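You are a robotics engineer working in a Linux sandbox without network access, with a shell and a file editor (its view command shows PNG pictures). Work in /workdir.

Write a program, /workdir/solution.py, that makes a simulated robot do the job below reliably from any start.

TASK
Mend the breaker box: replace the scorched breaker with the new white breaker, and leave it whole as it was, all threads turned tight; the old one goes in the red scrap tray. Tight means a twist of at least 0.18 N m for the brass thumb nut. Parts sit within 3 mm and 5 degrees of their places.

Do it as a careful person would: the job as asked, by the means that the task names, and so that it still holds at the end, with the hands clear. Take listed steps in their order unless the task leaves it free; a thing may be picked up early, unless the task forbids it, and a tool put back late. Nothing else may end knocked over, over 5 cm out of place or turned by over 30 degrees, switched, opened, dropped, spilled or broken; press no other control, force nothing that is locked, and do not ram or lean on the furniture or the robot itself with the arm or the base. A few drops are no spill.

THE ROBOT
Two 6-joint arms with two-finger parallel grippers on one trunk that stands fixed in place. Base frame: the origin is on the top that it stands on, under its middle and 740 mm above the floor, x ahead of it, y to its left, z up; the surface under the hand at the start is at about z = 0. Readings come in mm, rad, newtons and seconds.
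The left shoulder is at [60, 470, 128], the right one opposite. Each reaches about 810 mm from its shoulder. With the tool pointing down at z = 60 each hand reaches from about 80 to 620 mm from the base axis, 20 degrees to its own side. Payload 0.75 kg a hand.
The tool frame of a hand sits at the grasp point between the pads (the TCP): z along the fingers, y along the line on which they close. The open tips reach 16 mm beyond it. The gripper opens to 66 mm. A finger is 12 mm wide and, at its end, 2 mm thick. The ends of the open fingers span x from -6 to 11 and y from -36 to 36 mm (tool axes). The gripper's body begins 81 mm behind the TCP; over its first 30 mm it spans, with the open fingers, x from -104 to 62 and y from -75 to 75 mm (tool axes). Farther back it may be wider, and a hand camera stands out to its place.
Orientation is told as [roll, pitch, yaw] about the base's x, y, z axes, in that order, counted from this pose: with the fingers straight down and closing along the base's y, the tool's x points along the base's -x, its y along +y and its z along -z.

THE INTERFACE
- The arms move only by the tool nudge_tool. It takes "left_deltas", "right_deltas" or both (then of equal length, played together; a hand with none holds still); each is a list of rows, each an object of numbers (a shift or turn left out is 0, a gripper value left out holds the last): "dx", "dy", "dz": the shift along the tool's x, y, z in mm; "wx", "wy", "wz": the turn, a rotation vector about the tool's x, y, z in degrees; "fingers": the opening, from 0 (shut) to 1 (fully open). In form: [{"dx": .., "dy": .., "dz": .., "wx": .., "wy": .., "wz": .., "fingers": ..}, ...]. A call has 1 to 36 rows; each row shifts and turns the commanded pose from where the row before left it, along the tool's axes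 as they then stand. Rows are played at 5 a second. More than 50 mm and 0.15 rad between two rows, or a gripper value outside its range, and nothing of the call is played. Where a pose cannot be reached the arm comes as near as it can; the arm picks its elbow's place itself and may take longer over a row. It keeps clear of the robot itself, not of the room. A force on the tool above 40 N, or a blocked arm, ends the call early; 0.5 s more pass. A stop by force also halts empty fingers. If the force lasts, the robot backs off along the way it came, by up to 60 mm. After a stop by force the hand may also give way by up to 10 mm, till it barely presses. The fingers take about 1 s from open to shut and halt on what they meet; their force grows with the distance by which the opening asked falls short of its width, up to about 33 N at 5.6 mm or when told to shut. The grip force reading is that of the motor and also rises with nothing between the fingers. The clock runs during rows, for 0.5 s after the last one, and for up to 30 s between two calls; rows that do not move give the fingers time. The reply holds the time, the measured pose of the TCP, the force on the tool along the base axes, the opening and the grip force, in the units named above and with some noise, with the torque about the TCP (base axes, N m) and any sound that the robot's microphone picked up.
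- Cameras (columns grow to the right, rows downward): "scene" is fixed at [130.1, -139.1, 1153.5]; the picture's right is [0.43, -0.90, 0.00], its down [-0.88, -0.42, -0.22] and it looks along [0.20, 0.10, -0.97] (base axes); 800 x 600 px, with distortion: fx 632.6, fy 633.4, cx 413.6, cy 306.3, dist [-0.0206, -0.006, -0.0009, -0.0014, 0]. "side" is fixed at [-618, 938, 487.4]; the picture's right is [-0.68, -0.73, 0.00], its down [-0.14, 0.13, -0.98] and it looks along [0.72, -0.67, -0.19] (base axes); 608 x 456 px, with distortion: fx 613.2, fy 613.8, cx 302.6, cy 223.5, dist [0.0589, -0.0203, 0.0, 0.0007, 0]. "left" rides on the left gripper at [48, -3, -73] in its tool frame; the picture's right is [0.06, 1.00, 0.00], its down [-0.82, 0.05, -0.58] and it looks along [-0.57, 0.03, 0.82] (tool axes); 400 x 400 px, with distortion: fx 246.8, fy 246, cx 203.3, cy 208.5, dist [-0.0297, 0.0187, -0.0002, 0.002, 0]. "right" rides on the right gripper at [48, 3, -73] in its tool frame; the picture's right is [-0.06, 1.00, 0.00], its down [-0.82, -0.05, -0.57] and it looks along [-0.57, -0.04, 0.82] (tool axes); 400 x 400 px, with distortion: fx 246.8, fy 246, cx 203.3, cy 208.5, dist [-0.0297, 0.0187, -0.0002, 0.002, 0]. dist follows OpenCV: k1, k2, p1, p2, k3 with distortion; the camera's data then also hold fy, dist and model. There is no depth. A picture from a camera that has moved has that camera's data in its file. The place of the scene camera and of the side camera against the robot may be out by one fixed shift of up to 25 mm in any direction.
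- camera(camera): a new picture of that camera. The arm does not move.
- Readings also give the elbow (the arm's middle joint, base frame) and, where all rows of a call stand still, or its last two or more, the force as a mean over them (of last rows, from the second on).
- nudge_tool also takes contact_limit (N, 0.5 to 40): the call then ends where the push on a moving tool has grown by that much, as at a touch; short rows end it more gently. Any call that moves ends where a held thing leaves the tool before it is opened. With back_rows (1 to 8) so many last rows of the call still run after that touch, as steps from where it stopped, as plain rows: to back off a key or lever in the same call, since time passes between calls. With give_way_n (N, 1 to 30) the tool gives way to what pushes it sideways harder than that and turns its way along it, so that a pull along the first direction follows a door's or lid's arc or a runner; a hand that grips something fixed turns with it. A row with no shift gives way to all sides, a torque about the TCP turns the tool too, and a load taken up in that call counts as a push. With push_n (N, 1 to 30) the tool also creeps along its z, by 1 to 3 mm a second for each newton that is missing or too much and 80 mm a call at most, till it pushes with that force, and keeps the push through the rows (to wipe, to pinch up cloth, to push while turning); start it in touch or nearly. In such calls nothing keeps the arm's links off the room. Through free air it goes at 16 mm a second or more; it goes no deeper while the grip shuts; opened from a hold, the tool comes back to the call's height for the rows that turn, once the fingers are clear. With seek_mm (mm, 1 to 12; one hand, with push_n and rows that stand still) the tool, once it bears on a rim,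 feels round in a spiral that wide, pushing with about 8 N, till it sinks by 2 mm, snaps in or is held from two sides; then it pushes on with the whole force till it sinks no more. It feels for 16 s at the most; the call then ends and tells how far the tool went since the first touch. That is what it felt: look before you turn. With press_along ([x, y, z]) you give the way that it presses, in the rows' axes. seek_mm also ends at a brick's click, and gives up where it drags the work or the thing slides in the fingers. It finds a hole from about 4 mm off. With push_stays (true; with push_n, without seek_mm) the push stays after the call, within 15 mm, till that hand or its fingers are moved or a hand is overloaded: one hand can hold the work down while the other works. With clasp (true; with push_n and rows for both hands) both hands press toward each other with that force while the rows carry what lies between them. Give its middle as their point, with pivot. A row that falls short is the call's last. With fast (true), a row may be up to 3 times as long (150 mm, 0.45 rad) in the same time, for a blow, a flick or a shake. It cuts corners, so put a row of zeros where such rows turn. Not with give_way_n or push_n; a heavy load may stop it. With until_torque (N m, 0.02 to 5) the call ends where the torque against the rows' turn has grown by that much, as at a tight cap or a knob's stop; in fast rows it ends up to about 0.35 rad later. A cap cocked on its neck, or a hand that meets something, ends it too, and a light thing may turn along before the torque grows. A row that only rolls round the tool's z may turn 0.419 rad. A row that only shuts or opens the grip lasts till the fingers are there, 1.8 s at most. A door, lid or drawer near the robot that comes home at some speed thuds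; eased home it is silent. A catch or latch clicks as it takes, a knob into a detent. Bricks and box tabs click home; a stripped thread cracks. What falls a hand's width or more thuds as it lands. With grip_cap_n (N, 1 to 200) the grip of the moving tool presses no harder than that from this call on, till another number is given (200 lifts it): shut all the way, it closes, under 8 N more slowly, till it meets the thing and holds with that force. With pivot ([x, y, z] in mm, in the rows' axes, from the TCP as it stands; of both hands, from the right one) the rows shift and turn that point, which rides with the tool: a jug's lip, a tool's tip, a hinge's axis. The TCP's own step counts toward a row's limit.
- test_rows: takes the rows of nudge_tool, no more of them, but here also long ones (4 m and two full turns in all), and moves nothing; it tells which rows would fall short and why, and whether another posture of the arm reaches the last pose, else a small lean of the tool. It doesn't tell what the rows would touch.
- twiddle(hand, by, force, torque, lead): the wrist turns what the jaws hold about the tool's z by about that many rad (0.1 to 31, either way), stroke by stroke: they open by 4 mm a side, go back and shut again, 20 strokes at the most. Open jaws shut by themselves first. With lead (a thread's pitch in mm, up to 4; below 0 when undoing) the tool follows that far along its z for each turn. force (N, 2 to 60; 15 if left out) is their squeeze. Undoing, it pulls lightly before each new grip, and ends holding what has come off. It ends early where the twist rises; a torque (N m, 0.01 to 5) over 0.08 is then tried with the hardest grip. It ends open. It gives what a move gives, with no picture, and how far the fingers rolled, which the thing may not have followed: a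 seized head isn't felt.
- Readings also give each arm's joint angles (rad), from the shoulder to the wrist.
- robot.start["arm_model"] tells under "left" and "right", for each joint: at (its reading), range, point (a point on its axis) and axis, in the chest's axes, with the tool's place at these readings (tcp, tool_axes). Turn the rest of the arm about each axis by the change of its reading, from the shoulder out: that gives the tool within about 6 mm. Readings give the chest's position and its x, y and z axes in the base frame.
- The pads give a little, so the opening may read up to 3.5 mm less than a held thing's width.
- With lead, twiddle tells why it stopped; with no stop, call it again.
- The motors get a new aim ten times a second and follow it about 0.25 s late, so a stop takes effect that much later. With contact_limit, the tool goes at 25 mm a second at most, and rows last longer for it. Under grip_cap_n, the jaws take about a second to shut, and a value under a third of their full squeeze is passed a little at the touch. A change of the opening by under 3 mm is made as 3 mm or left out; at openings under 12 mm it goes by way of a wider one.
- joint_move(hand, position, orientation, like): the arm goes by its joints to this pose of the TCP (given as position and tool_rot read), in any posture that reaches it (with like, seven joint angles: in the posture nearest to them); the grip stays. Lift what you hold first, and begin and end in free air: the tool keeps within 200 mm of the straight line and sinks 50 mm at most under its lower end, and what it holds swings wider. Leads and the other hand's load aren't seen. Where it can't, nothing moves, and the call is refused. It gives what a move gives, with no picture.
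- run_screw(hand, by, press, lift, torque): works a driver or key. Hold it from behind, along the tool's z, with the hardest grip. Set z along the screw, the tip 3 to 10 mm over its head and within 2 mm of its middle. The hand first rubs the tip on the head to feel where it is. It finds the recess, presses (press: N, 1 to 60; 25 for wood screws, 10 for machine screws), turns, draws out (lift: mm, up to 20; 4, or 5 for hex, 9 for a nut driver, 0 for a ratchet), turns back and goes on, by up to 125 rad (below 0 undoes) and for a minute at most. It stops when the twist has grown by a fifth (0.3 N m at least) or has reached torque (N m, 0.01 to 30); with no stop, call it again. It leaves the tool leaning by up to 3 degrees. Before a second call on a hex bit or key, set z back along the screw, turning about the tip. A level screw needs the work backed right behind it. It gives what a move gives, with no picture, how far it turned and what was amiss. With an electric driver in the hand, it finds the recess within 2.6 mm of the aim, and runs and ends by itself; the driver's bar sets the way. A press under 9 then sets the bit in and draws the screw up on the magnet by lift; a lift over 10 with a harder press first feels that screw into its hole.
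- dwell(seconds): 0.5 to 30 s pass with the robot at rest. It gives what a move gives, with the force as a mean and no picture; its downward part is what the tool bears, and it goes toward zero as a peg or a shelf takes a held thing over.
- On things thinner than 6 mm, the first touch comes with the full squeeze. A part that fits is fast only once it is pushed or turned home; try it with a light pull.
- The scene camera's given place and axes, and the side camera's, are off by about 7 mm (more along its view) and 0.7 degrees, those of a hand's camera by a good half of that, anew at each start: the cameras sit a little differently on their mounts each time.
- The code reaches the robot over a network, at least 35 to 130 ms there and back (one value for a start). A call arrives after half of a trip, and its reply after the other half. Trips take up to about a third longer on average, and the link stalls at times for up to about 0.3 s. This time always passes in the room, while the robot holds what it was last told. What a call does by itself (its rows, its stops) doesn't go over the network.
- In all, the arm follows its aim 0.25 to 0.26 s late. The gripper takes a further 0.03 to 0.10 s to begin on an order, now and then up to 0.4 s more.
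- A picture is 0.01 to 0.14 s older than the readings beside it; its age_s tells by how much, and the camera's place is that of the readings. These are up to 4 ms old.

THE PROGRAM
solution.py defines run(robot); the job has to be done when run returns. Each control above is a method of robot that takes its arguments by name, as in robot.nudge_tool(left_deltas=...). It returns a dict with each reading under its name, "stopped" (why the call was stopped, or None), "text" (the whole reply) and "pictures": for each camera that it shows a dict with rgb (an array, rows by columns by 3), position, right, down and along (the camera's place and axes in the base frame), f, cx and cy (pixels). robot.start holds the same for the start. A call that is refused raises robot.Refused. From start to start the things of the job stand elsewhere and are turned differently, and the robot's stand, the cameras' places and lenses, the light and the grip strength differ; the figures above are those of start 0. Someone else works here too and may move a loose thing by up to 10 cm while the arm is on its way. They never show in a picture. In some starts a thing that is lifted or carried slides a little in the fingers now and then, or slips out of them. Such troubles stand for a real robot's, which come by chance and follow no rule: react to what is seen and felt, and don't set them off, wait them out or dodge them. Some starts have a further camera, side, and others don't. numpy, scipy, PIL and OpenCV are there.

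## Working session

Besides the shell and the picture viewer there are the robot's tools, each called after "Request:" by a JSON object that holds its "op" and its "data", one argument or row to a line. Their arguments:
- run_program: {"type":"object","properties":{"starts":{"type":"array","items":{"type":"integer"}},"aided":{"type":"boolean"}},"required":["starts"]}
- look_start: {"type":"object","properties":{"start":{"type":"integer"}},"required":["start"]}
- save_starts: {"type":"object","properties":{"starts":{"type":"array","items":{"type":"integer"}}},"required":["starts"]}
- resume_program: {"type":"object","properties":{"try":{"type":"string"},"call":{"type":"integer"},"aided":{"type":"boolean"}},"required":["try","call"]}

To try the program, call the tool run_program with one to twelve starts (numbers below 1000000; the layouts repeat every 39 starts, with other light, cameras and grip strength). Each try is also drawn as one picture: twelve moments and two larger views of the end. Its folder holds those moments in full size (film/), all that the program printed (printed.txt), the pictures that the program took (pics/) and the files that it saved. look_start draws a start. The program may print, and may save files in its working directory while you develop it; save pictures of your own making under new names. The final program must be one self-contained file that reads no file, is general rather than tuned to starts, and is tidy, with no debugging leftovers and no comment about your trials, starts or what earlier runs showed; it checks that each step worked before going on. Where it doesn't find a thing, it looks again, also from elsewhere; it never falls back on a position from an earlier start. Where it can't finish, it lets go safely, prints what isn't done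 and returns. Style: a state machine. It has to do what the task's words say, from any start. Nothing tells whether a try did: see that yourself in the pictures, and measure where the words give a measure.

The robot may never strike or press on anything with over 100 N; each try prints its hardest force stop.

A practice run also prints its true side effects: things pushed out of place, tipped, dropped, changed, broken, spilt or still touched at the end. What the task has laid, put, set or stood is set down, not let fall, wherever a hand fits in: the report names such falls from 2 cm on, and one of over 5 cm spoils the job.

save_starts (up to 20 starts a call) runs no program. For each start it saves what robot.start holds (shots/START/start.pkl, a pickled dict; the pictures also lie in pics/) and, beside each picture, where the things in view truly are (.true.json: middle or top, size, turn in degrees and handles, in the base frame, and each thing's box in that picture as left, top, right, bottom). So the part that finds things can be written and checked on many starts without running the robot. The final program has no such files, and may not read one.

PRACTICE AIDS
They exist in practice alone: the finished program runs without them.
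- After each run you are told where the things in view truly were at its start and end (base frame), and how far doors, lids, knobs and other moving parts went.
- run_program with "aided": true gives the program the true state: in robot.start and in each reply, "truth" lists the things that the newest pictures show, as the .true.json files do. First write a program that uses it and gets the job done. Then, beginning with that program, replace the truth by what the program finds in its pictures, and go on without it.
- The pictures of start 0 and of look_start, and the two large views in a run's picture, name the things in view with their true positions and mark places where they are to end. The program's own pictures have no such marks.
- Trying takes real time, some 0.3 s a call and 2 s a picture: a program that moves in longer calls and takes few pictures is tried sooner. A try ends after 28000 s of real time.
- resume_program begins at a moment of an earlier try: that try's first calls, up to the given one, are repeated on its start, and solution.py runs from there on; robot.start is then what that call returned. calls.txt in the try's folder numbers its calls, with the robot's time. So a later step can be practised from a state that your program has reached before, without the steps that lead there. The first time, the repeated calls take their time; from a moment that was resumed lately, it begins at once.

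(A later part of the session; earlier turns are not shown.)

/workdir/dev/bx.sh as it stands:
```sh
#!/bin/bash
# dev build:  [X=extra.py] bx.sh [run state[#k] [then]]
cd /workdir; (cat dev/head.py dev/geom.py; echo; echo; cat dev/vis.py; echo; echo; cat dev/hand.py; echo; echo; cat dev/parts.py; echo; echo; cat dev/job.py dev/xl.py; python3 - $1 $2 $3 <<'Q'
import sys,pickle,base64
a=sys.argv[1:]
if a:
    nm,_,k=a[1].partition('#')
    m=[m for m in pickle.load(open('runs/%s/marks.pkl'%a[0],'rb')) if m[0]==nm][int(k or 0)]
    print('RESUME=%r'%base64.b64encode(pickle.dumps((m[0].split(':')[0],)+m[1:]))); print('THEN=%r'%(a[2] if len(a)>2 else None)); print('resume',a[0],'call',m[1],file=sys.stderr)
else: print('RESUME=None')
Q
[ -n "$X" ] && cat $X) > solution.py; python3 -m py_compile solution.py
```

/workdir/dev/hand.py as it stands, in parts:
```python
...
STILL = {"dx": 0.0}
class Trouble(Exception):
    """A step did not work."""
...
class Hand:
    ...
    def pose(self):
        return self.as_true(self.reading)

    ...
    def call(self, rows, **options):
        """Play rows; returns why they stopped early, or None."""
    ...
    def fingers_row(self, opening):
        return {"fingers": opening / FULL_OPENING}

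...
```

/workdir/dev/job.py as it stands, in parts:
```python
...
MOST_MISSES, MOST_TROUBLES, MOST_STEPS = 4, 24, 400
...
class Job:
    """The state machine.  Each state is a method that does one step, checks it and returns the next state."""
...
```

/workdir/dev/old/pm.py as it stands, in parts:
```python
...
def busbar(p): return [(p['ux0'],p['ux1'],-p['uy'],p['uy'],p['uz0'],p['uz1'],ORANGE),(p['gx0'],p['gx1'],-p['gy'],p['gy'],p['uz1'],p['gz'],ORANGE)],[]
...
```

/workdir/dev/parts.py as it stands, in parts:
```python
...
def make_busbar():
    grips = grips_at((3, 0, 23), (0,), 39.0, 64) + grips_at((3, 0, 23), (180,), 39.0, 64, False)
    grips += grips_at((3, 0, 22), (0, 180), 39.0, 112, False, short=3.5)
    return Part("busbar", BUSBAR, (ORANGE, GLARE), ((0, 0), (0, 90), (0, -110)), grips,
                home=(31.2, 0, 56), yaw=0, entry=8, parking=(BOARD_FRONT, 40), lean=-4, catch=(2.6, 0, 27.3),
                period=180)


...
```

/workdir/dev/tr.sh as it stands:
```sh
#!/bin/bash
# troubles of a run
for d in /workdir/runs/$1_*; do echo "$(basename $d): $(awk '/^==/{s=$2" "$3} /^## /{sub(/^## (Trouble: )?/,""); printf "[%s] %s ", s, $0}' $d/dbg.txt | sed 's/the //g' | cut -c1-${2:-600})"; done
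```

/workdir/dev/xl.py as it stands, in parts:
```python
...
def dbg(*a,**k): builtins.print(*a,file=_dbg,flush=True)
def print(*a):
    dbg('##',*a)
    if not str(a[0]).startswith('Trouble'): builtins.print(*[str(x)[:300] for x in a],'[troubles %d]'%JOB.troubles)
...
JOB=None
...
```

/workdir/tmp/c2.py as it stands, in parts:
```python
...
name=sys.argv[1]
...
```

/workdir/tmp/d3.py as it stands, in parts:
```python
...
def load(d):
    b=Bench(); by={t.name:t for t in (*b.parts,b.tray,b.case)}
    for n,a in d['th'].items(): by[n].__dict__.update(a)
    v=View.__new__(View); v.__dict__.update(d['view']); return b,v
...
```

```bash
cd /workdir; grep -v ' box ' runs/039_start149/dbg.txt | cut -c1-200 | tail -n +20 | head -120
```

```text
   396 busbar 0.85 23 [ 3.7  0.2 -0.3  0.1 -2.  -0. ] tilt 88 1.8s
   399 busbar 0.96 27 [ 0.   0.   3.7 -0.   0.   0. ] 0.1s
   399 busbar 0.90 26 [ 1.3  0.3 -0.9  0.3 10.1  0. ] tilt 100 1.8s
   push 2 {'rows': 10} d [ 0.1  0.8 -7.9] F [1.7 4.5 6.2] at [-220.5   71.6  -48.1   -5.    90.     5.1]
   true [([142.0, 28.0, 7.0], -85.0, 90)]
== search:busbar 405 t 792.9 shift [-5.  11.2 -5.9] [ 0.6 -0.5 -0.4]
   411 busbar 0.00 0 [0. 0. 0. 0. 0. 0.] 0.0s
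   411 detect busbar 0.96 111 (array([141.1,  31.2,   3.5]), 6, 88) [([142.0, 28.0, 7.0], -85.0, 90)] 21.2s
   414 busbar 0.00 0 [0. 0. 0. 0. 0. 0.] 0.0s
   414 detect busbar 0.95 109 (array([140.8,  30.2,   3.2]), 5, 89) [([142.0, 28.0, 7.0], -85.0, 90)] 21.6s
   true [([142.0, 28.0, 7.0], -85.0, 90)]
== take:busbar 414 t 833.3 shift [ 0.2 -0.1 -2.2] [ 0.6 -2.5 -1.6]
   grip right lean 56 False open 46.0 tilt 33 yaw -174 0.1s
   420 busbar 0.99 87 [-4.4  0.6 -0.3 -0.5  3.2  1.2] tilt 92 1.6s
   422 busbar 0.99 69 [-0.2  0.5  0.6 -0.2 -0.2 -0. ] tilt 92 1.4s
   425 busbar 0.99 67 [ 0.4  0.3 -0.4  0.1 -0.1 -0.1] tilt 92 1.3s
## Trouble: the right hand does not get to its goal.
== recover:busbar 426 t 881.4 shift [-5.  11.2 -5.9] [ 0.6 -0.5 -0.4]
   true [([142.0, 28.0, 7.0], -85.0, 90)]
== take:busbar 429 t 885.5 shift [-5.  11.2 -5.9] [ 0.6 -0.5 -0.4]
   grip right lean 60 False open 46.0 tilt 32 yaw -173 0.1s
   435 busbar 1.00 86 [-0.  -0.8 -0.2 -0.   0.2 -0.1] tilt 92 1.4s
   437 busbar 0.95 79 [ 0.2  0.9  0.2  0.  -0.3  0. ] tilt 92 1.3s
   442 busbar 1.00 40 [-0.1  0.6  0.   0.2 -0.1  0.1] tilt 92 1.1s
   push 2 {'rows': 6} d [ 0.6  0.9 -1.2] F [-0.3  0.   7.6] at None
== lift:busbar 446 t 905.4 shift [-5.  11.2 -5.9] [ 0.6 -0.5 -0.4]
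   448 busbar 1.00 26 [ 0.  -0.   0.8  0.  -0.  -0. ] 0.1s
   448 busbar 1.00 26 [ 0.5  0.4 -0.1  0.1 -0.1 -0. ] tilt 92 2.0s
   true [([143.0, 32.0, 24.0], -85.0, 90)]
== park:busbar 448 t 907.4 shift [-5.  11.2 -5.9] [ 0.6 -0.5 -0.4]
   spot [172.4  -1.8   0. ] tilt 42 hand 17 0.3s
   451 busbar 1.00 26 [ 0.  -0.   0.9 -0.  -0.   0. ] 0.1s
   451 busbar 1.00 28 [ 1.1 -0.1 -3.6 -0.   5.5 -0.1] tilt 48 2.2s
   454 busbar 1.00 26 [ 0.  -0.   0.8 -0.  -0.   0. ] 0.1s
   454 busbar 1.00 28 [ 1.1 -0.  -3.5 -0.   5.7 -0.1] tilt 48 2.1s
   push 2 {'rows': 10} d [ 0.1  0.5 -7.4] F [0.1 2.1 5.2] at [-176.3   40.2  -54.6   -0.1   41.8    0.4]
   push 2 {'rows': 14} d [ 0.3  0.3 -0.1] F [-3.4 -9.3  4.8] at [-176.1   40.4  -54.7   -0.2   41.9    0.6]
   460 busbar 1.00 79 [ 0.4  1.2  0.3  0.4  1.5 -0.7] tilt 43 0.3s
   true [([183.0, -5.0, 11.0], -90.0, 43)]
== take:busbar 460 t 935.7 shift [-8.6 12.6 -2.1] [ 2.  -1.2  0.2]
   grip right lean -44 False open 53.0 tilt 1 yaw 1 0.1s
   465 busbar 0.99 99 [-0.8 -0.8 -0.1 -0.2  2.5  0. ] tilt 46 0.4s
   467 busbar 0.97 96 [ 0.4  0.2 -0.1  0.2 -0.6  0.2] tilt 45 0.4s
   471 busbar 0.95 92 [-0.1  0.1  0.3  0.1 -0.2  0.1] tilt 45 0.3s
   push 2 {'rows': 6} d [ 0.8  2.3 -0.5] F [3.2 8.  0.6] at None
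== lift:busbar 475 t 957.6 shift [-5.4 11.6 -2.5] [ 2.1 -1.  -0.3]
   477 busbar 0.52 46 [-0.   0.  -0.9 -0.  -0.   0. ] 0.1s
   477 busbar 0.99 80 [ 1.2 -0.1 -0.1 -0.1  0.1 -0.3] tilt 45 2.5s
   true [([182.0, -4.0, 42.0], -90.0, 44)]
== park:busbar 477 t 959.5 shift [-5.4 11.8 -2.6] [ 2.4 -0.9 -0.3]
   spot [177.1  58.3   0. ] tilt 15 hand 30 0.1s
   480 busbar 0.95 77 [ 0.  -0.  -0.1  0.  -0.  -0. ] 0.1s
   483 busbar 1.00 81 [ 0. -0.  0.  0.  0. -0.] 0.1s
   push 2 {'rows': 10} d [ 1.   1.4 -2.8] F [-0.3 -5.1  5.2] at [-170.4  101.4  -53.     0.5   15.1   -0.2]
   push 2 {'rows': 14} d [ 5.6  0.1 -0.2] F [-2.  -0.5  7.1] at [-164.8  101.3  -53.2    0.3   15.1    0.2]
   491 busbar 0.94 94 [-2.2  0.2 -1.7 -0.3  1.2 -0.4] tilt 16 0.4s
   true [([187.0, 55.0, 14.0], -90.0, 15)]
== take:busbar 491 t 985.5 shift [-9.7 13.4 -2.1] [2.1 0.1 0.6]
   grip right lean -12 True open 53.0 tilt 4 yaw 0 0.1s
   496 busbar 1.00 94 [ 0.7 -0.2 -0.6 -0.1  0.6  0.1] tilt 17 0.3s
   498 busbar 1.00 96 [-0.2 -0.3 -0.  -0.4 -0.3 -0.2] tilt 17 0.3s
   502 busbar 0.99 78 [-0.3  0.7 -0.2  0.1  0.3 -0. ] tilt 17 0.3s
== lift:busbar 505 t 1000.9 shift [-6.7 12.6 -3.3] [ 1.5 -1.1 -0.8]
   507 busbar 0.44 31 [ 0.   0.   2.3 -0.   0.  -0. ] 0.1s
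   507 busbar 1.00 72 [-1.1  0.1 -1.2  0.2  1.6 -0.6] tilt 19 2.8s
   true [([187.0, 56.0, 35.0], -90.0, 17)]
== insert:busbar 507 t 1002.9 shift [-6.7 12.4 -2.6] [ 1.6 -0.8 -0.8]
   510 busbar 1.00 72 [-0.  0.  0. -0. -0.  0.] 0.1s
   512 busbar 0.90 65 [ 0.   0.   0.1 -0.  -0.   0. ] 0.1s
   514 busbar 0.85 61 [-0. -0.  0.  0. -0.  0.] 0.8s
   514 busbar 0.70 51 [-1.2  0.1  1.   0.4  0.3  0.1] tilt 0 0.5s
   516 busbar 0.70 44 [ 0.  -0.   0.1  0.   0.   0. ] 0.9s
   516 busbar 0.71 30 [-0.4 -0.4  0.9  0.2 -1.4 -0.7] tilt 1 0.6s
   settle 6 [ 0.3 -0.5  0.8 -0.1  0.2 -0.5]
   523 busbar 0.90 28 [ 0.  -0.  -0.2  0.  -0.  -0. ] 0.1s
   settle 9 [-0.3 -0.8 -2.5 -0.7  0.4 -0.5]
   sink True 3 [ 0.3  0.8 15.5  0.7 -0.4  0.5] [ 0.2  0.2  3.9 -0.4  0.1  0.1] [ -6.3 -11.3  -1.8]
   true [([349.0, -45.0, 74.0], -90.0, 1)]
== press_home:busbar 535 t 1033.2 shift [-4.  13.5 -1.3] [ 1.9 -1.6  0.2]
cpu 145.171012656
```

```bash
cd /workdir; for d in runs/02[3-9]_* runs/03[0-7]_*; do [ -f $d/dbg.txt ] && awk -v d=$(basename $d) '/^==/{s=$2} /^## Trouble/&&(/held thing/||/slipped/)&&!/injected/{match($0,/row [0-9]+/); print d, s, substr($0,RSTART,RLENGTH); getline; print "      ", substr($0,1,140)}' $d/dbg.txt; done; ls runs | wc -l; grep -h -i "trouble" runs/035_*/printed.txt | sort | uniq -c
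```

```text
023_start27 park:cover row 1
          true [([285.0, -45.0, 79.0], -87.0, 18)]
023_start36 park:right row 1
          true [([320.0, 118.0, 20.0], 27.0, 0), ([282.0, -124.0, 81.0], 162.0, 180)]
023_start36 lift:right row 7
          true [([320.0, 118.0, 20.0], 27.0, 0), ([375.0, -216.0, 20.0], 155.0, 180)]
024_start32 insert:cover row 6
          true [([73.0, -189.0, 24.0], -97.0, 0)]
024_start36 insert:cover row 6
          true [([59.0, -174.0, 24.0], -102.0, 0)]
024_start4 insert:cover row 6
          true [([45.0, -204.0, 24.0], -95.0, 0)]
025_start74 lift:scorched row 6
          true [([317.0, -46.0, 58.0], -90.0, 0)]
026_start100 insert:left row 5
          true [([322.0, 120.0, 20.0], 7.0, 0), ([317.0, -127.0, 81.0], -68.0, 0)]
026_start89 insert:right row 5
          true [([318.0, 113.0, 20.0], 20.0, 0), ([322.0, -241.0, 20.0], 82.0, 180)]
026_start97 insert:right row 5
          true [([321.0, 114.0, 20.0], 20.0, 0), ([373.0, -192.0, 23.0], 161.0, 48)]
026_start97 insert:right row 5
          true [([321.0, 114.0, 20.0], 20.0, 0), ([226.0, -172.0, 20.0], -38.0, 3)]
029_start120 lift:left row 7
          true [([311.0, 119.0, 20.0], 31.0, 0), ([317.0, -127.0, 81.0], -35.0, 0)]
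031_start119 insert:busbar row 5
          true [([177.0, -17.0, 9.0], -83.0, 53)]
032_start132 lift:cover row 1
          true [([319.0, -45.0, 67.0], -90.0, 0)]
033_start132 insert:cover row 6
          true [([53.0, -208.0, 24.0], -79.0, 0)]
034_start134 lift:new row 7
          true [([468.0, -122.0, 52.0], -110.0, 5)]
037_start140 park:right row 4
          true [([318.0, 122.0, 20.0], 85.0, 0), ([439.0, -229.0, 25.0], 146.0, 90)]
037_start146 lift:cover row 6
          true [([318.0, -44.0, 67.0], -90.0, 0)]
037_start146 lift:new row 7
          true [([455.0, -66.0, 49.0], 65.0, 0)]
171
     24 Trouble: the box is not seen clearly.
      4 Trouble: the cover does not go into its place.
      1 Trouble: the left thumb nut is not in its place.
      3 Trouble: the left thumb nut is not where it was.
      1 Trouble: the new breaker does not go into its place.
      1 Trouble: the right thumb nut is not tight.
```

```bash
cd /workdir; sed -i 's/((0, 0), (0, 90), (0, -110))/((0, 0), (0, 54), (0, -60), (0, 90), (0, -110))/' dev/parts.py; cat > tmp/x_drop2.py <<'E'
# dev only: drop loads on purpose to exercise the recovery
_follow=Hand.follow; PLAN=None; MOST_STEPS=135; MOST_TROUBLES=10
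_step=Job.step; CUR=[None]
def _sp(self,state):
    if self.bench.busbar.done: print('busbar home'); return None
    CUR[0]=state.__name__; return _step(self,state)
Job.step=_sp
def _f(self,way,*a,**k):
    global PLAN
    if PLAN is None:
        rng=np.random.default_rng(int(abs(sum(JOB.robot.start['left_joint angles'])+sum(JOB.robot.start['right_position']))*1000))
        PLAN={('cover','park'):int(rng.integers(1,8)),('busbar','insert'):int(rng.integers(3,7))}; dbg('PLAN',PLAN)
    key=self.load and (self.load.name.split()[0],CUR[0])
    if key in PLAN and way is not None:
        if PLAN[key]<=len(way):
            _follow(self,way[:PLAN.pop(key)],free=False)
            self.call([self.fingers_row(min(66,self.width+8)),STILL,STILL,self.fingers_row(0),STILL])
            dbg('DROP',key,self.pose[:3,3]); raise Trouble('injected: held thing left tool')
        PLAN[key]-=len(way)
    return _follow(self,way,*a,**k)
Hand.follow=_f
E
X=tmp/x_drop2.py dev/bx.sh
```

```text
(no output)
```

Request:
{"op": "run_program", "data": {
  "starts": [150,151,152,153,154,155,156],
  "aided": true
}}

```text
start 150: the program ran to its end; ended at 1004 s after 594 calls; force stops 0; side effects: none; picture: runs/040_start150/film.png
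truly, at the start (base frame, mm): grey breaker cover middle [318.0, -95.0, 67.0], turned -90.0 degrees; grey main switch middle [318.0, -59.0, 57.0], turned -90.0 degrees; new white breaker middle [266.0, -237.0, 49.0], turned 84.0 degrees; cream lighting breaker middle [318.0, -131.0, 57.0], turned -90.0 degrees; orange busbar middle [349.0, -95.0, 70.0], turned -90.0 degrees; brass thumb nut middle [318.0, -14.0, 81.0], turned -90.0 degrees; brass thumb nut middle [318.0, -176.0, 81.0], turned -90.0 degrees; scorched breaker middle [318.0, -95.0, 57.0], turned -90.0 degrees; red scrap tray inside top [397.0, -308.0, 16.0], turned -168.0 degrees; green t-shirt middle [276.0, 457.0, 29.0], its own corners (two of the hem, then the upper outer ends) [[191.0, 456.0, 6.0], [274.0, 424.0, 18.0], [254.0, 557.0, 5.0], [261.0, 383.0, 5.0]], the middle of its top edge [343.0, 544.0, 7.0], 19% lying open; red scrap tray middle [397.0, -308.0, 30.0], turned -168.0 degrees; blue wash tub middle [404.0, 460.0, 25.0], turned -90.0 degrees; grey t-shirt middle [496.0, 457.0, 29.0], its own corners (two of the hem, then the upper outer ends) [[411.0, 456.0, 6.0], [494.0, 424.0, 18.0], [474.0, 557.0, 5.0], [481.0, 383.0, 5.0]], the middle of its top edge [563.0, 544.0, 7.0], 19% lying open; wooden breaker case middle [318.0, -95.0, 51.0], turned -90.0 degrees; teal kit board middle [358.0, -95.0, 19.0], turned -90.0 degrees; breaker box leaflet middle [636.0, -370.0, 133.0], turned -90.0 degrees
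truly, at the end (base frame, mm): grey breaker cover middle [41.0, -219.0, 24.0], turned -120.0 degrees; grey main switch middle [318.0, -58.0, 57.0], turned -90.0 degrees; new white breaker middle [318.0, -95.0, 57.0], turned -90.0 degrees; cream lighting breaker middle [317.0, -131.0, 57.0], turned -90.0 degrees; orange busbar middle [349.0, -95.0, 70.0], turned -90.0 degrees; brass thumb nut middle [142.0, 68.0, 8.0], turned 0.0 degrees; brass thumb nut middle [275.0, -304.0, 20.0], turned 19.0 degrees; scorched breaker middle [399.0, -313.0, 53.0], turned -90.0 degrees; red scrap tray inside top [397.0, -308.0, 16.0], turned -168.0 degrees; wooden breaker case middle [318.0, -95.0, 51.0], turned -90.0 degrees; teal kit board middle [358.0, -95.0, 19.0], turned -90.0 degrees; red scrap tray middle [397.0, -308.0, 30.0], turned -168.0 degrees; green t-shirt middle [276.0, 457.0, 29.0], its own corners (two of the hem, then the upper outer ends) [[191.0, 456.0, 6.0], [274.0, 424.0, 18.0], [254.0, 557.0, 5.0], [261.0, 383.0, 5.0]], the middle of its top edge [343.0, 544.0, 7.0], 19% lying open; blue wash tub middle [404.0, 460.0, 25.0], turned -90.0 degrees; grey t-shirt middle [496.0, 457.0, 29.0], its own corners (two of the hem, then the upper outer ends) [[411.0, 456.0, 6.0], [494.0, 424.0, 18.0], [474.0, 557.0, 5.0], [481.0, 383.0, 5.0]], the middle of its top edge [563.0, 544.0, 7.0], 19% lying open; fuse board leaflet middle [636.0, 70.0, 133.0], turned -90.0 degrees
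busbar home [troubles 2]

start 151: the program ran to its end; ended at 1056 s after 588 calls; force stops 0; side effects: none; picture: runs/040_start151/film.png
truly, at the start (base frame, mm): grey breaker cover middle [318.0, -45.0, 67.0], turned -90.0 degrees; grey main switch middle [318.0, -9.0, 57.0], turned -90.0 degrees; new white breaker middle [407.0, -213.0, 49.0], turned 37.0 degrees; cream lighting breaker middle [318.0, -81.0, 57.0], turned -90.0 degrees; orange busbar middle [349.0, -45.0, 70.0], turned -90.0 degrees; brass thumb nut middle [318.0, 36.0, 81.0], turned -90.0 degrees; brass thumb nut middle [318.0, -126.0, 81.0], turned -90.0 degrees; scorched breaker middle [318.0, -45.0, 57.0], turned -90.0 degrees; red scrap tray inside top [428.0, -365.0, 16.0], turned -90.0 degrees; red scrap tray middle [428.0, -365.0, 30.0], turned -90.0 degrees; blue wash tub middle [404.0, 510.0, 25.0], turned -90.0 degrees; grey t-shirt middle [497.0, 507.0, 29.0], its own corners (two of the hem, then the upper outer ends) [[411.0, 506.0, 6.0], [495.0, 474.0, 18.0], [474.0, 606.0, 5.0], [481.0, 433.0, 5.0]], the middle of its top edge [563.0, 594.0, 7.0], 19% lying open; green t-shirt middle [277.0, 507.0, 29.0], its own corners (two of the hem, then the upper outer ends) [[191.0, 506.0, 6.0], [275.0, 474.0, 18.0], [254.0, 606.0, 5.0], [261.0, 433.0, 5.0]], the middle of its top edge [343.0, 594.0, 7.0], 19% lying open; breaker box leaflet middle [636.0, -320.0, 133.0], turned -90.0 degrees; wooden breaker case middle [318.0, -45.0, 51.0], turned -90.0 degrees; teal kit board middle [358.0, -45.0, 19.0], turned -90.0 degrees
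truly, at the end (base frame, mm): grey breaker cover middle [78.0, -186.0, 24.0], turned -77.0 degrees; grey main switch middle [318.0, -9.0, 57.0], turned -90.0 degrees; new white breaker middle [317.0, -45.0, 57.0], turned -90.0 degrees; cream lighting breaker middle [317.0, -81.0, 57.0], turned -90.0 degrees; orange busbar middle [349.0, -46.0, 70.0], turned -90.0 degrees; brass thumb nut middle [318.0, 122.0, 20.0], turned 17.0 degrees; brass thumb nut middle [318.0, -208.0, 20.0], turned 9.0 degrees; scorched breaker middle [426.0, -367.0, 53.0], turned -91.0 degrees; wooden breaker case middle [317.0, -45.0, 51.0], turned -90.0 degrees; teal kit board middle [358.0, -45.0, 19.0], turned -90.0 degrees; green t-shirt middle [277.0, 507.0, 29.0], its own corners (two of the hem, then the upper outer ends) [[191.0, 506.0, 6.0], [275.0, 474.0, 18.0], [254.0, 606.0, 5.0], [261.0, 433.0, 5.0]], the middle of its top edge [343.0, 594.0, 7.0], 19% lying open; blue wash tub middle [404.0, 510.0, 25.0], turned -90.0 degrees; fuse board leaflet middle [636.0, 120.0, 133.0], turned -90.0 degrees; grey t-shirt middle [497.0, 507.0, 29.0], its own corners (two of the hem, then the upper outer ends) [[411.0, 506.0, 6.0], [495.0, 474.0, 18.0], [474.0, 606.0, 5.0], [481.0, 433.0, 5.0]], the middle of its top edge [563.0, 594.0, 7.0], 19% lying open; red scrap tray middle [428.0, -365.0, 30.0], turned -90.0 degrees; breaker box leaflet middle [636.0, -320.0, 133.0], turned -90.0 degrees
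truly, parts that move: 6 A stock carton lid turns from 0 (shut) to 170 (open) degrees: -0 at the start, -0 to -0 on the way, -0 at the end
busbar home [troubles 6]

start 152: the program ran to its end; ended at 1056 s after 580 calls; force stops 0; side effects: none; picture: runs/040_start152/film.png
truly, at the start (base frame, mm): grey breaker cover middle [318.0, -45.0, 67.0], turned -90.0 degrees; grey main switch middle [318.0, -9.0, 57.0], turned -90.0 degrees; new white breaker middle [460.0, -67.0, 49.0], turned 37.0 degrees; cream lighting breaker middle [318.0, -81.0, 57.0], turned -90.0 degrees; orange busbar middle [349.0, -45.0, 70.0], turned -90.0 degrees; brass thumb nut middle [318.0, 36.0, 81.0], turned -90.0 degrees; brass thumb nut middle [318.0, -126.0, 81.0], turned -90.0 degrees; scorched breaker middle [318.0, -45.0, 57.0], turned -90.0 degrees; red scrap tray inside top [324.0, -267.0, 16.0], turned -27.0 degrees; wooden breaker case middle [318.0, -45.0, 51.0], turned -90.0 degrees; teal kit board middle [358.0, -45.0, 19.0], turned -90.0 degrees; red scrap tray middle [324.0, -267.0, 30.0], turned -27.0 degrees; fuse board leaflet middle [636.0, 120.0, 133.0], turned -90.0 degrees; breaker box leaflet middle [636.0, -320.0, 133.0], turned -90.0 degrees
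truly, at the end (base frame, mm): grey breaker cover middle [88.0, -193.0, 24.0], turned -85.0 degrees; grey main switch middle [317.0, -9.0, 57.0], turned -90.0 degrees; new white breaker middle [317.0, -45.0, 57.0], turned -90.0 degrees; cream lighting breaker middle [317.0, -81.0, 57.0], turned -90.0 degrees; orange busbar middle [349.0, -45.0, 70.0], turned -90.0 degrees; brass thumb nut middle [311.0, 114.0, 20.0], turned 19.0 degrees; brass thumb nut middle [442.0, -173.0, 20.0], turned 20.0 degrees; scorched breaker middle [323.0, -270.0, 53.0], turned -91.0 degrees; red scrap tray inside top [324.0, -267.0, 16.0], turned -27.0 degrees; wooden breaker case middle [317.0, -45.0, 51.0], turned -90.0 degrees; teal kit board middle [358.0, -45.0, 19.0], turned -90.0 degrees; red scrap tray middle [324.0, -267.0, 30.0], turned -27.0 degrees; fuse board leaflet middle [636.0, 120.0, 133.0], turned -90.0 degrees; breaker box leaflet middle [636.0, -320.0, 133.0], turned -90.0 degrees
busbar home [troubles 4]

start 153: the program ran to its end; ended at 549 s after 272 calls; force stops 0; side effects: none; picture: runs/040_start153/film.png
truly, at the start (base frame, mm): grey breaker cover middle [318.0, -45.0, 67.0], turned -90.0 degrees; grey main switch middle [318.0, -9.0, 57.0], turned -90.0 degrees; new white breaker middle [290.0, -239.0, 49.0], turned 145.0 degrees; cream lighting breaker middle [318.0, -81.0, 57.0], turned -90.0 degrees; orange busbar middle [349.0, -45.0, 70.0], turned -90.0 degrees; brass thumb nut middle [318.0, 36.0, 81.0], turned -90.0 degrees; brass thumb nut middle [318.0, -126.0, 81.0], turned -90.0 degrees; scorched breaker middle [318.0, -45.0, 57.0], turned -90.0 degrees; red scrap tray inside top [428.0, -365.0, 16.0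], turned -90.0 degrees; wooden breaker case middle [318.0, -45.0, 51.0], turned -90.0 degrees; teal kit board middle [358.0, -45.0, 19.0], turned -90.0 degrees; red scrap tray middle [428.0, -365.0, 30.0], turned -90.0 degrees; fuse board leaflet middle [636.0, 120.0, 133.0], turned -90.0 degrees; breaker box leaflet middle [636.0, -320.0, 133.0], turned -90.0 degrees
truly, at the end (base frame, mm): grey breaker cover middle [151.0, -64.0, 35.0], turned -99.0 degrees; grey main switch middle [317.0, -9.0, 57.0], turned -90.0 degrees; new white breaker middle [290.0, -239.0, 49.0], turned 145.0 degrees; cream lighting breaker middle [317.0, -81.0, 57.0], turned -90.0 degrees; orange busbar middle [348.0, -45.0, 70.0], turned -90.0 degrees; brass thumb nut middle [319.0, 116.0, 20.0], turned 25.0 degrees; brass thumb nut middle [371.0, -205.0, 20.0], turned 16.0 degrees; scorched breaker middle [317.0, -45.0, 57.0], turned -90.0 degrees; red scrap tray inside top [428.0, -365.0, 16.0], turned -90.0 degrees; red scrap tray middle [428.0, -365.0, 30.0], turned -90.0 degrees; blue wash tub middle [404.0, 510.0, 25.0], turned -90.0 degrees; grey t-shirt middle [496.0, 507.0, 29.0], its own corners (two of the hem, then the upper outer ends) [[411.0, 506.0, 6.0], [494.0, 474.0, 18.0], [474.0, 607.0, 5.0], [481.0, 433.0, 5.0]], the middle of its top edge [563.0, 594.0, 7.0], 19% lying open; breaker box leaflet middle [636.0, -320.0, 133.0], turned -90.0 degrees; stock carton middle [100.0, -770.0, 440.0], turned -180.0 degrees; 6 A stock carton lid middle [100.0, -763.0, 472.0], turned to -0.0 degrees (shut 0.0, open 170.0)
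truly, parts that move: 6 A stock carton lid turns from 0 (shut) to 170 (open) degrees: -0 at the start, -0 to -0 on the way, -0 at the end
Not done: the left thumb nut, the right thumb nut, the cover, the busbar, the scorched breaker, the new breaker. [troubles 10]

start 154: the program ran to its end; ended at 1370 s after 732 calls; force stops 0; side effects: none; picture: runs/040_start154/film.png
truly, at the start (base frame, mm): grey breaker cover middle [318.0, -45.0, 67.0], turned -90.0 degrees; grey main switch middle [318.0, -9.0, 57.0], turned -90.0 degrees; new white breaker middle [355.0, -226.0, 49.0], turned -177.0 degrees; cream lighting breaker middle [318.0, -81.0, 57.0], turned -90.0 degrees; orange busbar middle [349.0, -45.0, 70.0], turned -90.0 degrees; brass thumb nut middle [318.0, 36.0, 81.0], turned -90.0 degrees; brass thumb nut middle [318.0, -126.0, 81.0], turned -90.0 degrees; scorched breaker middle [318.0, -45.0, 57.0], turned -90.0 degrees; red scrap tray inside top [428.0, -365.0, 16.0], turned -90.0 degrees; wooden breaker case middle [318.0, -45.0, 51.0], turned -90.0 degrees; teal kit board middle [358.0, -45.0, 19.0], turned -90.0 degrees; red scrap tray middle [428.0, -365.0, 30.0], turned -90.0 degrees; fuse board leaflet middle [636.0, 120.0, 133.0], turned -90.0 degrees; breaker box leaflet middle [636.0, -320.0, 133.0], turned -90.0 degrees
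truly, at the end (base frame, mm): grey breaker cover middle [79.0, -202.0, 24.0], turned -86.0 degrees; grey main switch middle [318.0, -9.0, 58.0], turned -90.0 degrees; new white breaker middle [318.0, -45.0, 57.0], turned -90.0 degrees; cream lighting breaker middle [318.0, -81.0, 57.0], turned -90.0 degrees; orange busbar middle [187.0, -2.0, 9.0], turned 90.0 degrees; brass thumb nut middle [322.0, 115.0, 20.0], turned 18.0 degrees; brass thumb nut middle [275.0, -205.0, 20.0], turned 15.0 degrees; scorched breaker middle [428.0, -366.0, 53.0], turned -91.0 degrees; red scrap tray inside top [428.0, -365.0, 16.0], turned -90.0 degrees; red scrap tray middle [428.0, -365.0, 30.0], turned -90.0 degrees; breaker box leaflet middle [636.0, -320.0, 133.0], turned -90.0 degrees
Not done: the left thumb nut, the right thumb nut, the cover, the busbar. [troubles 10]

start 155: the program ran to its end; ended at 1230 s after 748 calls; force stops 0; side effects: none; picture: runs/040_start155/film.png
truly, at the start (base frame, mm): grey breaker cover middle [318.0, -45.0, 67.0], turned -90.0 degrees; grey main switch middle [318.0, -9.0, 57.0], turned -90.0 degrees; new white breaker middle [476.0, -200.0, 49.0], turned 28.0 degrees; cream lighting breaker middle [318.0, -81.0, 57.0], turned -90.0 degrees; orange busbar middle [349.0, -45.0, 70.0], turned -90.0 degrees; brass thumb nut middle [318.0, 36.0, 81.0], turned -90.0 degrees; brass thumb nut middle [318.0, -126.0, 81.0], turned -90.0 degrees; scorched breaker middle [318.0, -45.0, 57.0], turned -90.0 degrees; red scrap tray inside top [428.0, -365.0, 16.0], turned -90.0 degrees; wooden breaker case middle [318.0, -45.0, 51.0], turned -90.0 degrees; teal kit board middle [358.0, -45.0, 19.0], turned -90.0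 degrees; red scrap tray middle [428.0, -365.0, 30.0], turned -90.0 degrees; fuse board leaflet middle [636.0, 120.0, 133.0], turned -90.0 degrees; breaker box leaflet middle [636.0, -320.0, 133.0], turned -90.0 degrees
truly, at the end (base frame, mm): grey breaker cover middle [109.0, -188.0, 24.0], turned -89.0 degrees; grey main switch middle [317.0, -9.0, 57.0], turned -90.0 degrees; new white breaker middle [317.0, -45.0, 57.0], turned -90.0 degrees; cream lighting breaker middle [317.0, -81.0, 57.0], turned -90.0 degrees; orange busbar middle [349.0, -45.0, 70.0], turned -89.0 degrees; brass thumb nut middle [318.0, 122.0, 20.0], turned -8.0 degrees; brass thumb nut middle [320.0, -209.0, 20.0], turned 10.0 degrees; scorched breaker middle [427.0, -363.0, 53.0], turned -90.0 degrees; wooden breaker case middle [317.0, -45.0, 51.0], turned -90.0 degrees; teal kit board middle [358.0, -45.0, 19.0], turned -90.0 degrees; green t-shirt middle [276.0, 507.0, 29.0], its own corners (two of the hem, then the upper outer ends) [[191.0, 506.0, 6.0], [274.0, 474.0, 18.0], [254.0, 607.0, 5.0], [261.0, 433.0, 5.0]], the middle of its top edge [343.0, 594.0, 7.0], 19% lying open; blue wash tub middle [404.0, 510.0, 25.0], turned -90.0 degrees; grey t-shirt middle [496.0, 507.0, 29.0], its own corners (two of the hem, then the upper outer ends) [[411.0, 506.0, 6.0], [494.0, 474.0, 18.0], [474.0, 607.0, 5.0], [481.0, 433.0, 5.0]], the middle of its top edge [563.0, 594.0, 7.0], 19% lying open; fuse board leaflet middle [636.0, 120.0, 133.0], turned -90.0 degrees; red scrap tray middle [428.0, -365.0, 30.0], turned -90.0 degrees; breaker box leaflet middle [636.0, -320.0, 133.0], turned -90.0 degrees
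truly, parts that move: 6 A stock carton lid turns from 0 (shut) to 170 (open) degrees: -0 at the start, -0 to -0 on the way, -0 at the end
busbar home [troubles 3]

start 156: the program ran to its end; ended at 615 s after 299 calls; force stops 0; side effects: none; picture: runs/040_start156/film.png
truly, at the start (base frame, mm): grey breaker cover middle [318.0, -45.0, 67.0], turned -90.0 degrees; grey main switch middle [318.0, -9.0, 57.0], turned -90.0 degrees; new white breaker middle [267.0, -203.0, 49.0], turned -162.0 degrees; cream lighting breaker middle [318.0, -81.0, 57.0], turned -90.0 degrees; orange busbar middle [349.0, -45.0, 70.0], turned -90.0 degrees; brass thumb nut middle [318.0, 36.0, 81.0], turned -90.0 degrees; brass thumb nut middle [318.0, -126.0, 81.0], turned -90.0 degrees; scorched breaker middle [318.0, -45.0, 57.0], turned -90.0 degrees; red scrap tray inside top [428.0, -365.0, 16.0], turned -90.0 degrees; wooden breaker case middle [318.0, -45.0, 51.0], turned -90.0 degrees; teal kit board middle [358.0, -45.0, 19.0], turned -90.0 degrees; fuse board leaflet middle [636.0, 120.0, 133.0], turned -90.0 degrees; red scrap tray middle [428.0, -365.0, 30.0], turned -90.0 degrees; breaker box leaflet middle [636.0, -320.0, 133.0], turned -90.0 degrees
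truly, at the end (base frame, mm): grey breaker cover middle [191.0, -75.0, 56.0], turned -104.0 degrees; grey main switch middle [318.0, -10.0, 57.0], turned -90.0 degrees; new white breaker middle [267.0, -203.0, 49.0], turned -163.0 degrees; cream lighting breaker middle [317.0, -82.0, 57.0], turned -90.0 degrees; orange busbar middle [349.0, -46.0, 70.0], turned -90.0 degrees; brass thumb nut middle [311.0, 116.0, 20.0], turned -16.0 degrees; brass thumb nut middle [348.0, -205.0, 20.0], turned 2.0 degrees; scorched breaker middle [317.0, -46.0, 57.0], turned -90.0 degrees; red scrap tray inside top [428.0, -365.0, 16.0], turned -90.0 degrees; green t-shirt middle [276.0, 507.0, 29.0], its own corners (two of the hem, then the upper outer ends) [[191.0, 506.0, 6.0], [274.0, 474.0, 18.0], [254.0, 607.0, 5.0], [261.0, 433.0, 5.0]], the middle of its top edge [343.0, 594.0, 7.0], 19% lying open; red scrap tray middle [428.0, -365.0, 30.0], turned -90.0 degrees; blue wash tub middle [404.0, 510.0, 25.0], turned -90.0 degrees; grey t-shirt middle [496.0, 507.0, 29.0], its own corners (two of the hem, then the upper outer ends) [[411.0, 506.0, 6.0], [494.0, 474.0, 18.0], [474.0, 607.0, 5.0], [481.0, 433.0, 5.0]], the middle of its top edge [563.0, 594.0, 7.0], 19% lying open; breaker box leaflet middle [636.0, -320.0, 133.0], turned -90.0 degrees; stock carton middle [100.0, -770.0, 440.0], turned -180.0 degrees
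Not done: the left thumb nut, the right thumb nut, the cover, the busbar, the scorched breaker, the new breaker. [troubles 10]
```

```bash
cd /workdir; dev/tr.sh 040 900; grep -A2 DROP runs/040_*/dbg.txt | grep -v Trouble | cut -c1-140; tail -qn1 runs/040_*/dbg.txt
```

```text
040_start150: [park:cover 201] injected: held thing left tool. [insert:busbar 378] injected: held thing left tool. [press_home:busbar 584] busbar home 
040_start151: [park:cover 204] injected: held thing left tool. [insert:busbar 381] injected: held thing left tool. [park:busbar 450] right hand was stopped: right hand out of reach, approached as far as arm can. [park:busbar 460] right hand was stopped: right hand out of reach, approached as far as arm can. [park:busbar 470] right hand was stopped: right hand out of reach, approached as far as arm can. [park:busbar 480] right hand was stopped: right hand out of reach, approached as far as arm can. [press_home:busbar 578] busbar home 
040_start152: [park:cover 202] injected: held thing left tool. [insert:busbar 402] injected: held thing left tool. [park:busbar 434] right hand was stopped: right hand out of reach, approached as far as arm can. [park:busbar 511] busbar is not where it was. [press_home:busbar 570] busbar home 
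040_start153: [park:cover 195] injected: held thing left tool. [take:cover 206] cover cannot be gripped as it lies. [take:cover 214] cover cannot be gripped as it lies. [take:cover 222] cover cannot be gripped as it lies. [take:cover 230] cover cannot be gripped as it lies. [take:cover 238] cover cannot be gripped as it lies. [take:cover 246] cover cannot be gripped as it lies. [take:cover 254] cover cannot be gripped as it lies. [take:cover 262] cover cannot be gripped as it lies. [take:cover 270] cover cannot be gripped as it lies. [report:cover 272] Not done: left thumb nut, right thumb nut, cover, busbar, scorched breaker, new breaker. 
040_start154: [park:cover 197] injected: held thing left tool. [insert:busbar 412] injected: held thing left tool. [take:busbar 435] busbar cannot be gripped as it lies. [take:busbar 445] right hand does not get to its goal. [take:busbar 465] busbar cannot be gripped as it lies. [take:busbar 476] right hand does not get to its goal. [take:busbar 493] right hand does not get to its goal. [park:busbar 551] busbar has slipped out. [take:busbar 681] busbar is not where it was. [take:busbar 721] busbar is not where it was. [report:busbar 732] Not done: left thumb nut, right thumb nut, cover, busbar. 
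040_start155: [park:cover 210] injected: held thing left tool. [insert:busbar 460] injected: held thing left tool. [take:busbar 563] busbar is not where it was. [press_home:busbar 738] busbar home 
040_start156: [lift:right 166] right thumb nut does not come up. [park:cover 230] injected: held thing left tool. [take:cover 241] cover cannot be gripped as it lies. [take:cover 249] cover cannot be gripped as it lies. [take:cover 257] cover cannot be gripped as it lies. [take:cover 265] cover cannot be gripped as it lies. [take:cover 273] cover cannot be gripped as it lies. [take:cover 281] cover cannot be gripped as it lies. [take:cover 289] cover cannot be gripped as it lies. [take:cover 297] cover cannot be gripped as it lies. [report:cover 299] Not done: left thumb nut, right thumb nut, cover, busbar, scorched breaker, new breaker. 
runs/040_start150/dbg.txt:DROP ('cover', 'park') [266.4 -87.2 137.7]
runs/040_start150/dbg.txt-   true [([318.0, -95.0, 67.0], -90.0, 0)]
--
runs/040_start150/dbg.txt:DROP ('busbar', 'insert') [194.5 -46.2 143. ]
runs/040_start150/dbg.txt-   true [([202.0, -50.0, 19.0], -88.0, 90)]
--
runs/040_start151/dbg.txt:DROP ('cover', 'park') [225.5 -53.9 179.6]
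runs/040_start151/dbg.txt-   true [([245.0, -49.0, 73.0], -76.0, 35)]
--
runs/040_start151/dbg.txt:DROP ('busbar', 'insert') [196.9  -2.3  97.3]
runs/040_start151/dbg.txt-   true [([196.0, -2.0, 19.0], -77.0, 90)]
--
runs/040_start152/dbg.txt:DROP ('cover', 'park') [240.8 -39.5 179.1]
runs/040_start152/dbg.txt-   true [([256.0, -51.0, 71.0], -86.0, 32)]
--
runs/040_start152/dbg.txt:DROP ('busbar', 'insert') [193.7   4.5 162.5]
runs/040_start152/dbg.txt-   true [([116.0, 6.0, 7.0], -118.0, 90)]
--
runs/040_start153/dbg.txt:DROP ('cover', 'park') [176.8 -72.3 188.2]
runs/040_start153/dbg.txt-   true [([151.0, -64.0, 35.0], -99.0, 9)]
--
runs/040_start154/dbg.txt:DROP ('cover', 'park') [228.1 -57.7 181.8]
runs/040_start154/dbg.txt-   true [([257.0, -51.0, 71.0], -86.0, 32)]
--
runs/040_start154/dbg.txt:DROP ('busbar', 'insert') [198.9  -6.8 139.3]
runs/040_start154/dbg.txt-   true [([117.0, -4.0, 6.0], -71.0, 109)]
--
runs/040_start155/dbg.txt:DROP ('cover', 'park') [269.1 -43.9 154.6]
runs/040_start155/dbg.txt-   true [([317.0, -44.0, 67.0], -90.0, 0)]
--
runs/040_start155/dbg.txt:DROP ('busbar', 'insert') [197.7  -4.9 157.5]
runs/040_start155/dbg.txt-   true [([120.0, -25.0, 7.0], -98.0, 90)]
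--
runs/040_start156/dbg.txt:DROP ('cover', 'park') [155.6 -79.2 189. ]
runs/040_start156/dbg.txt-   true [([191.0, -75.0, 56.0], -104.0, 29)]
cpu 251.435602007
cpu 281.631943946
cpu 274.478350045
cpu 164.9605408
cpu 394.732493593
cpu 304.490738755
cpu 184.139143914
```

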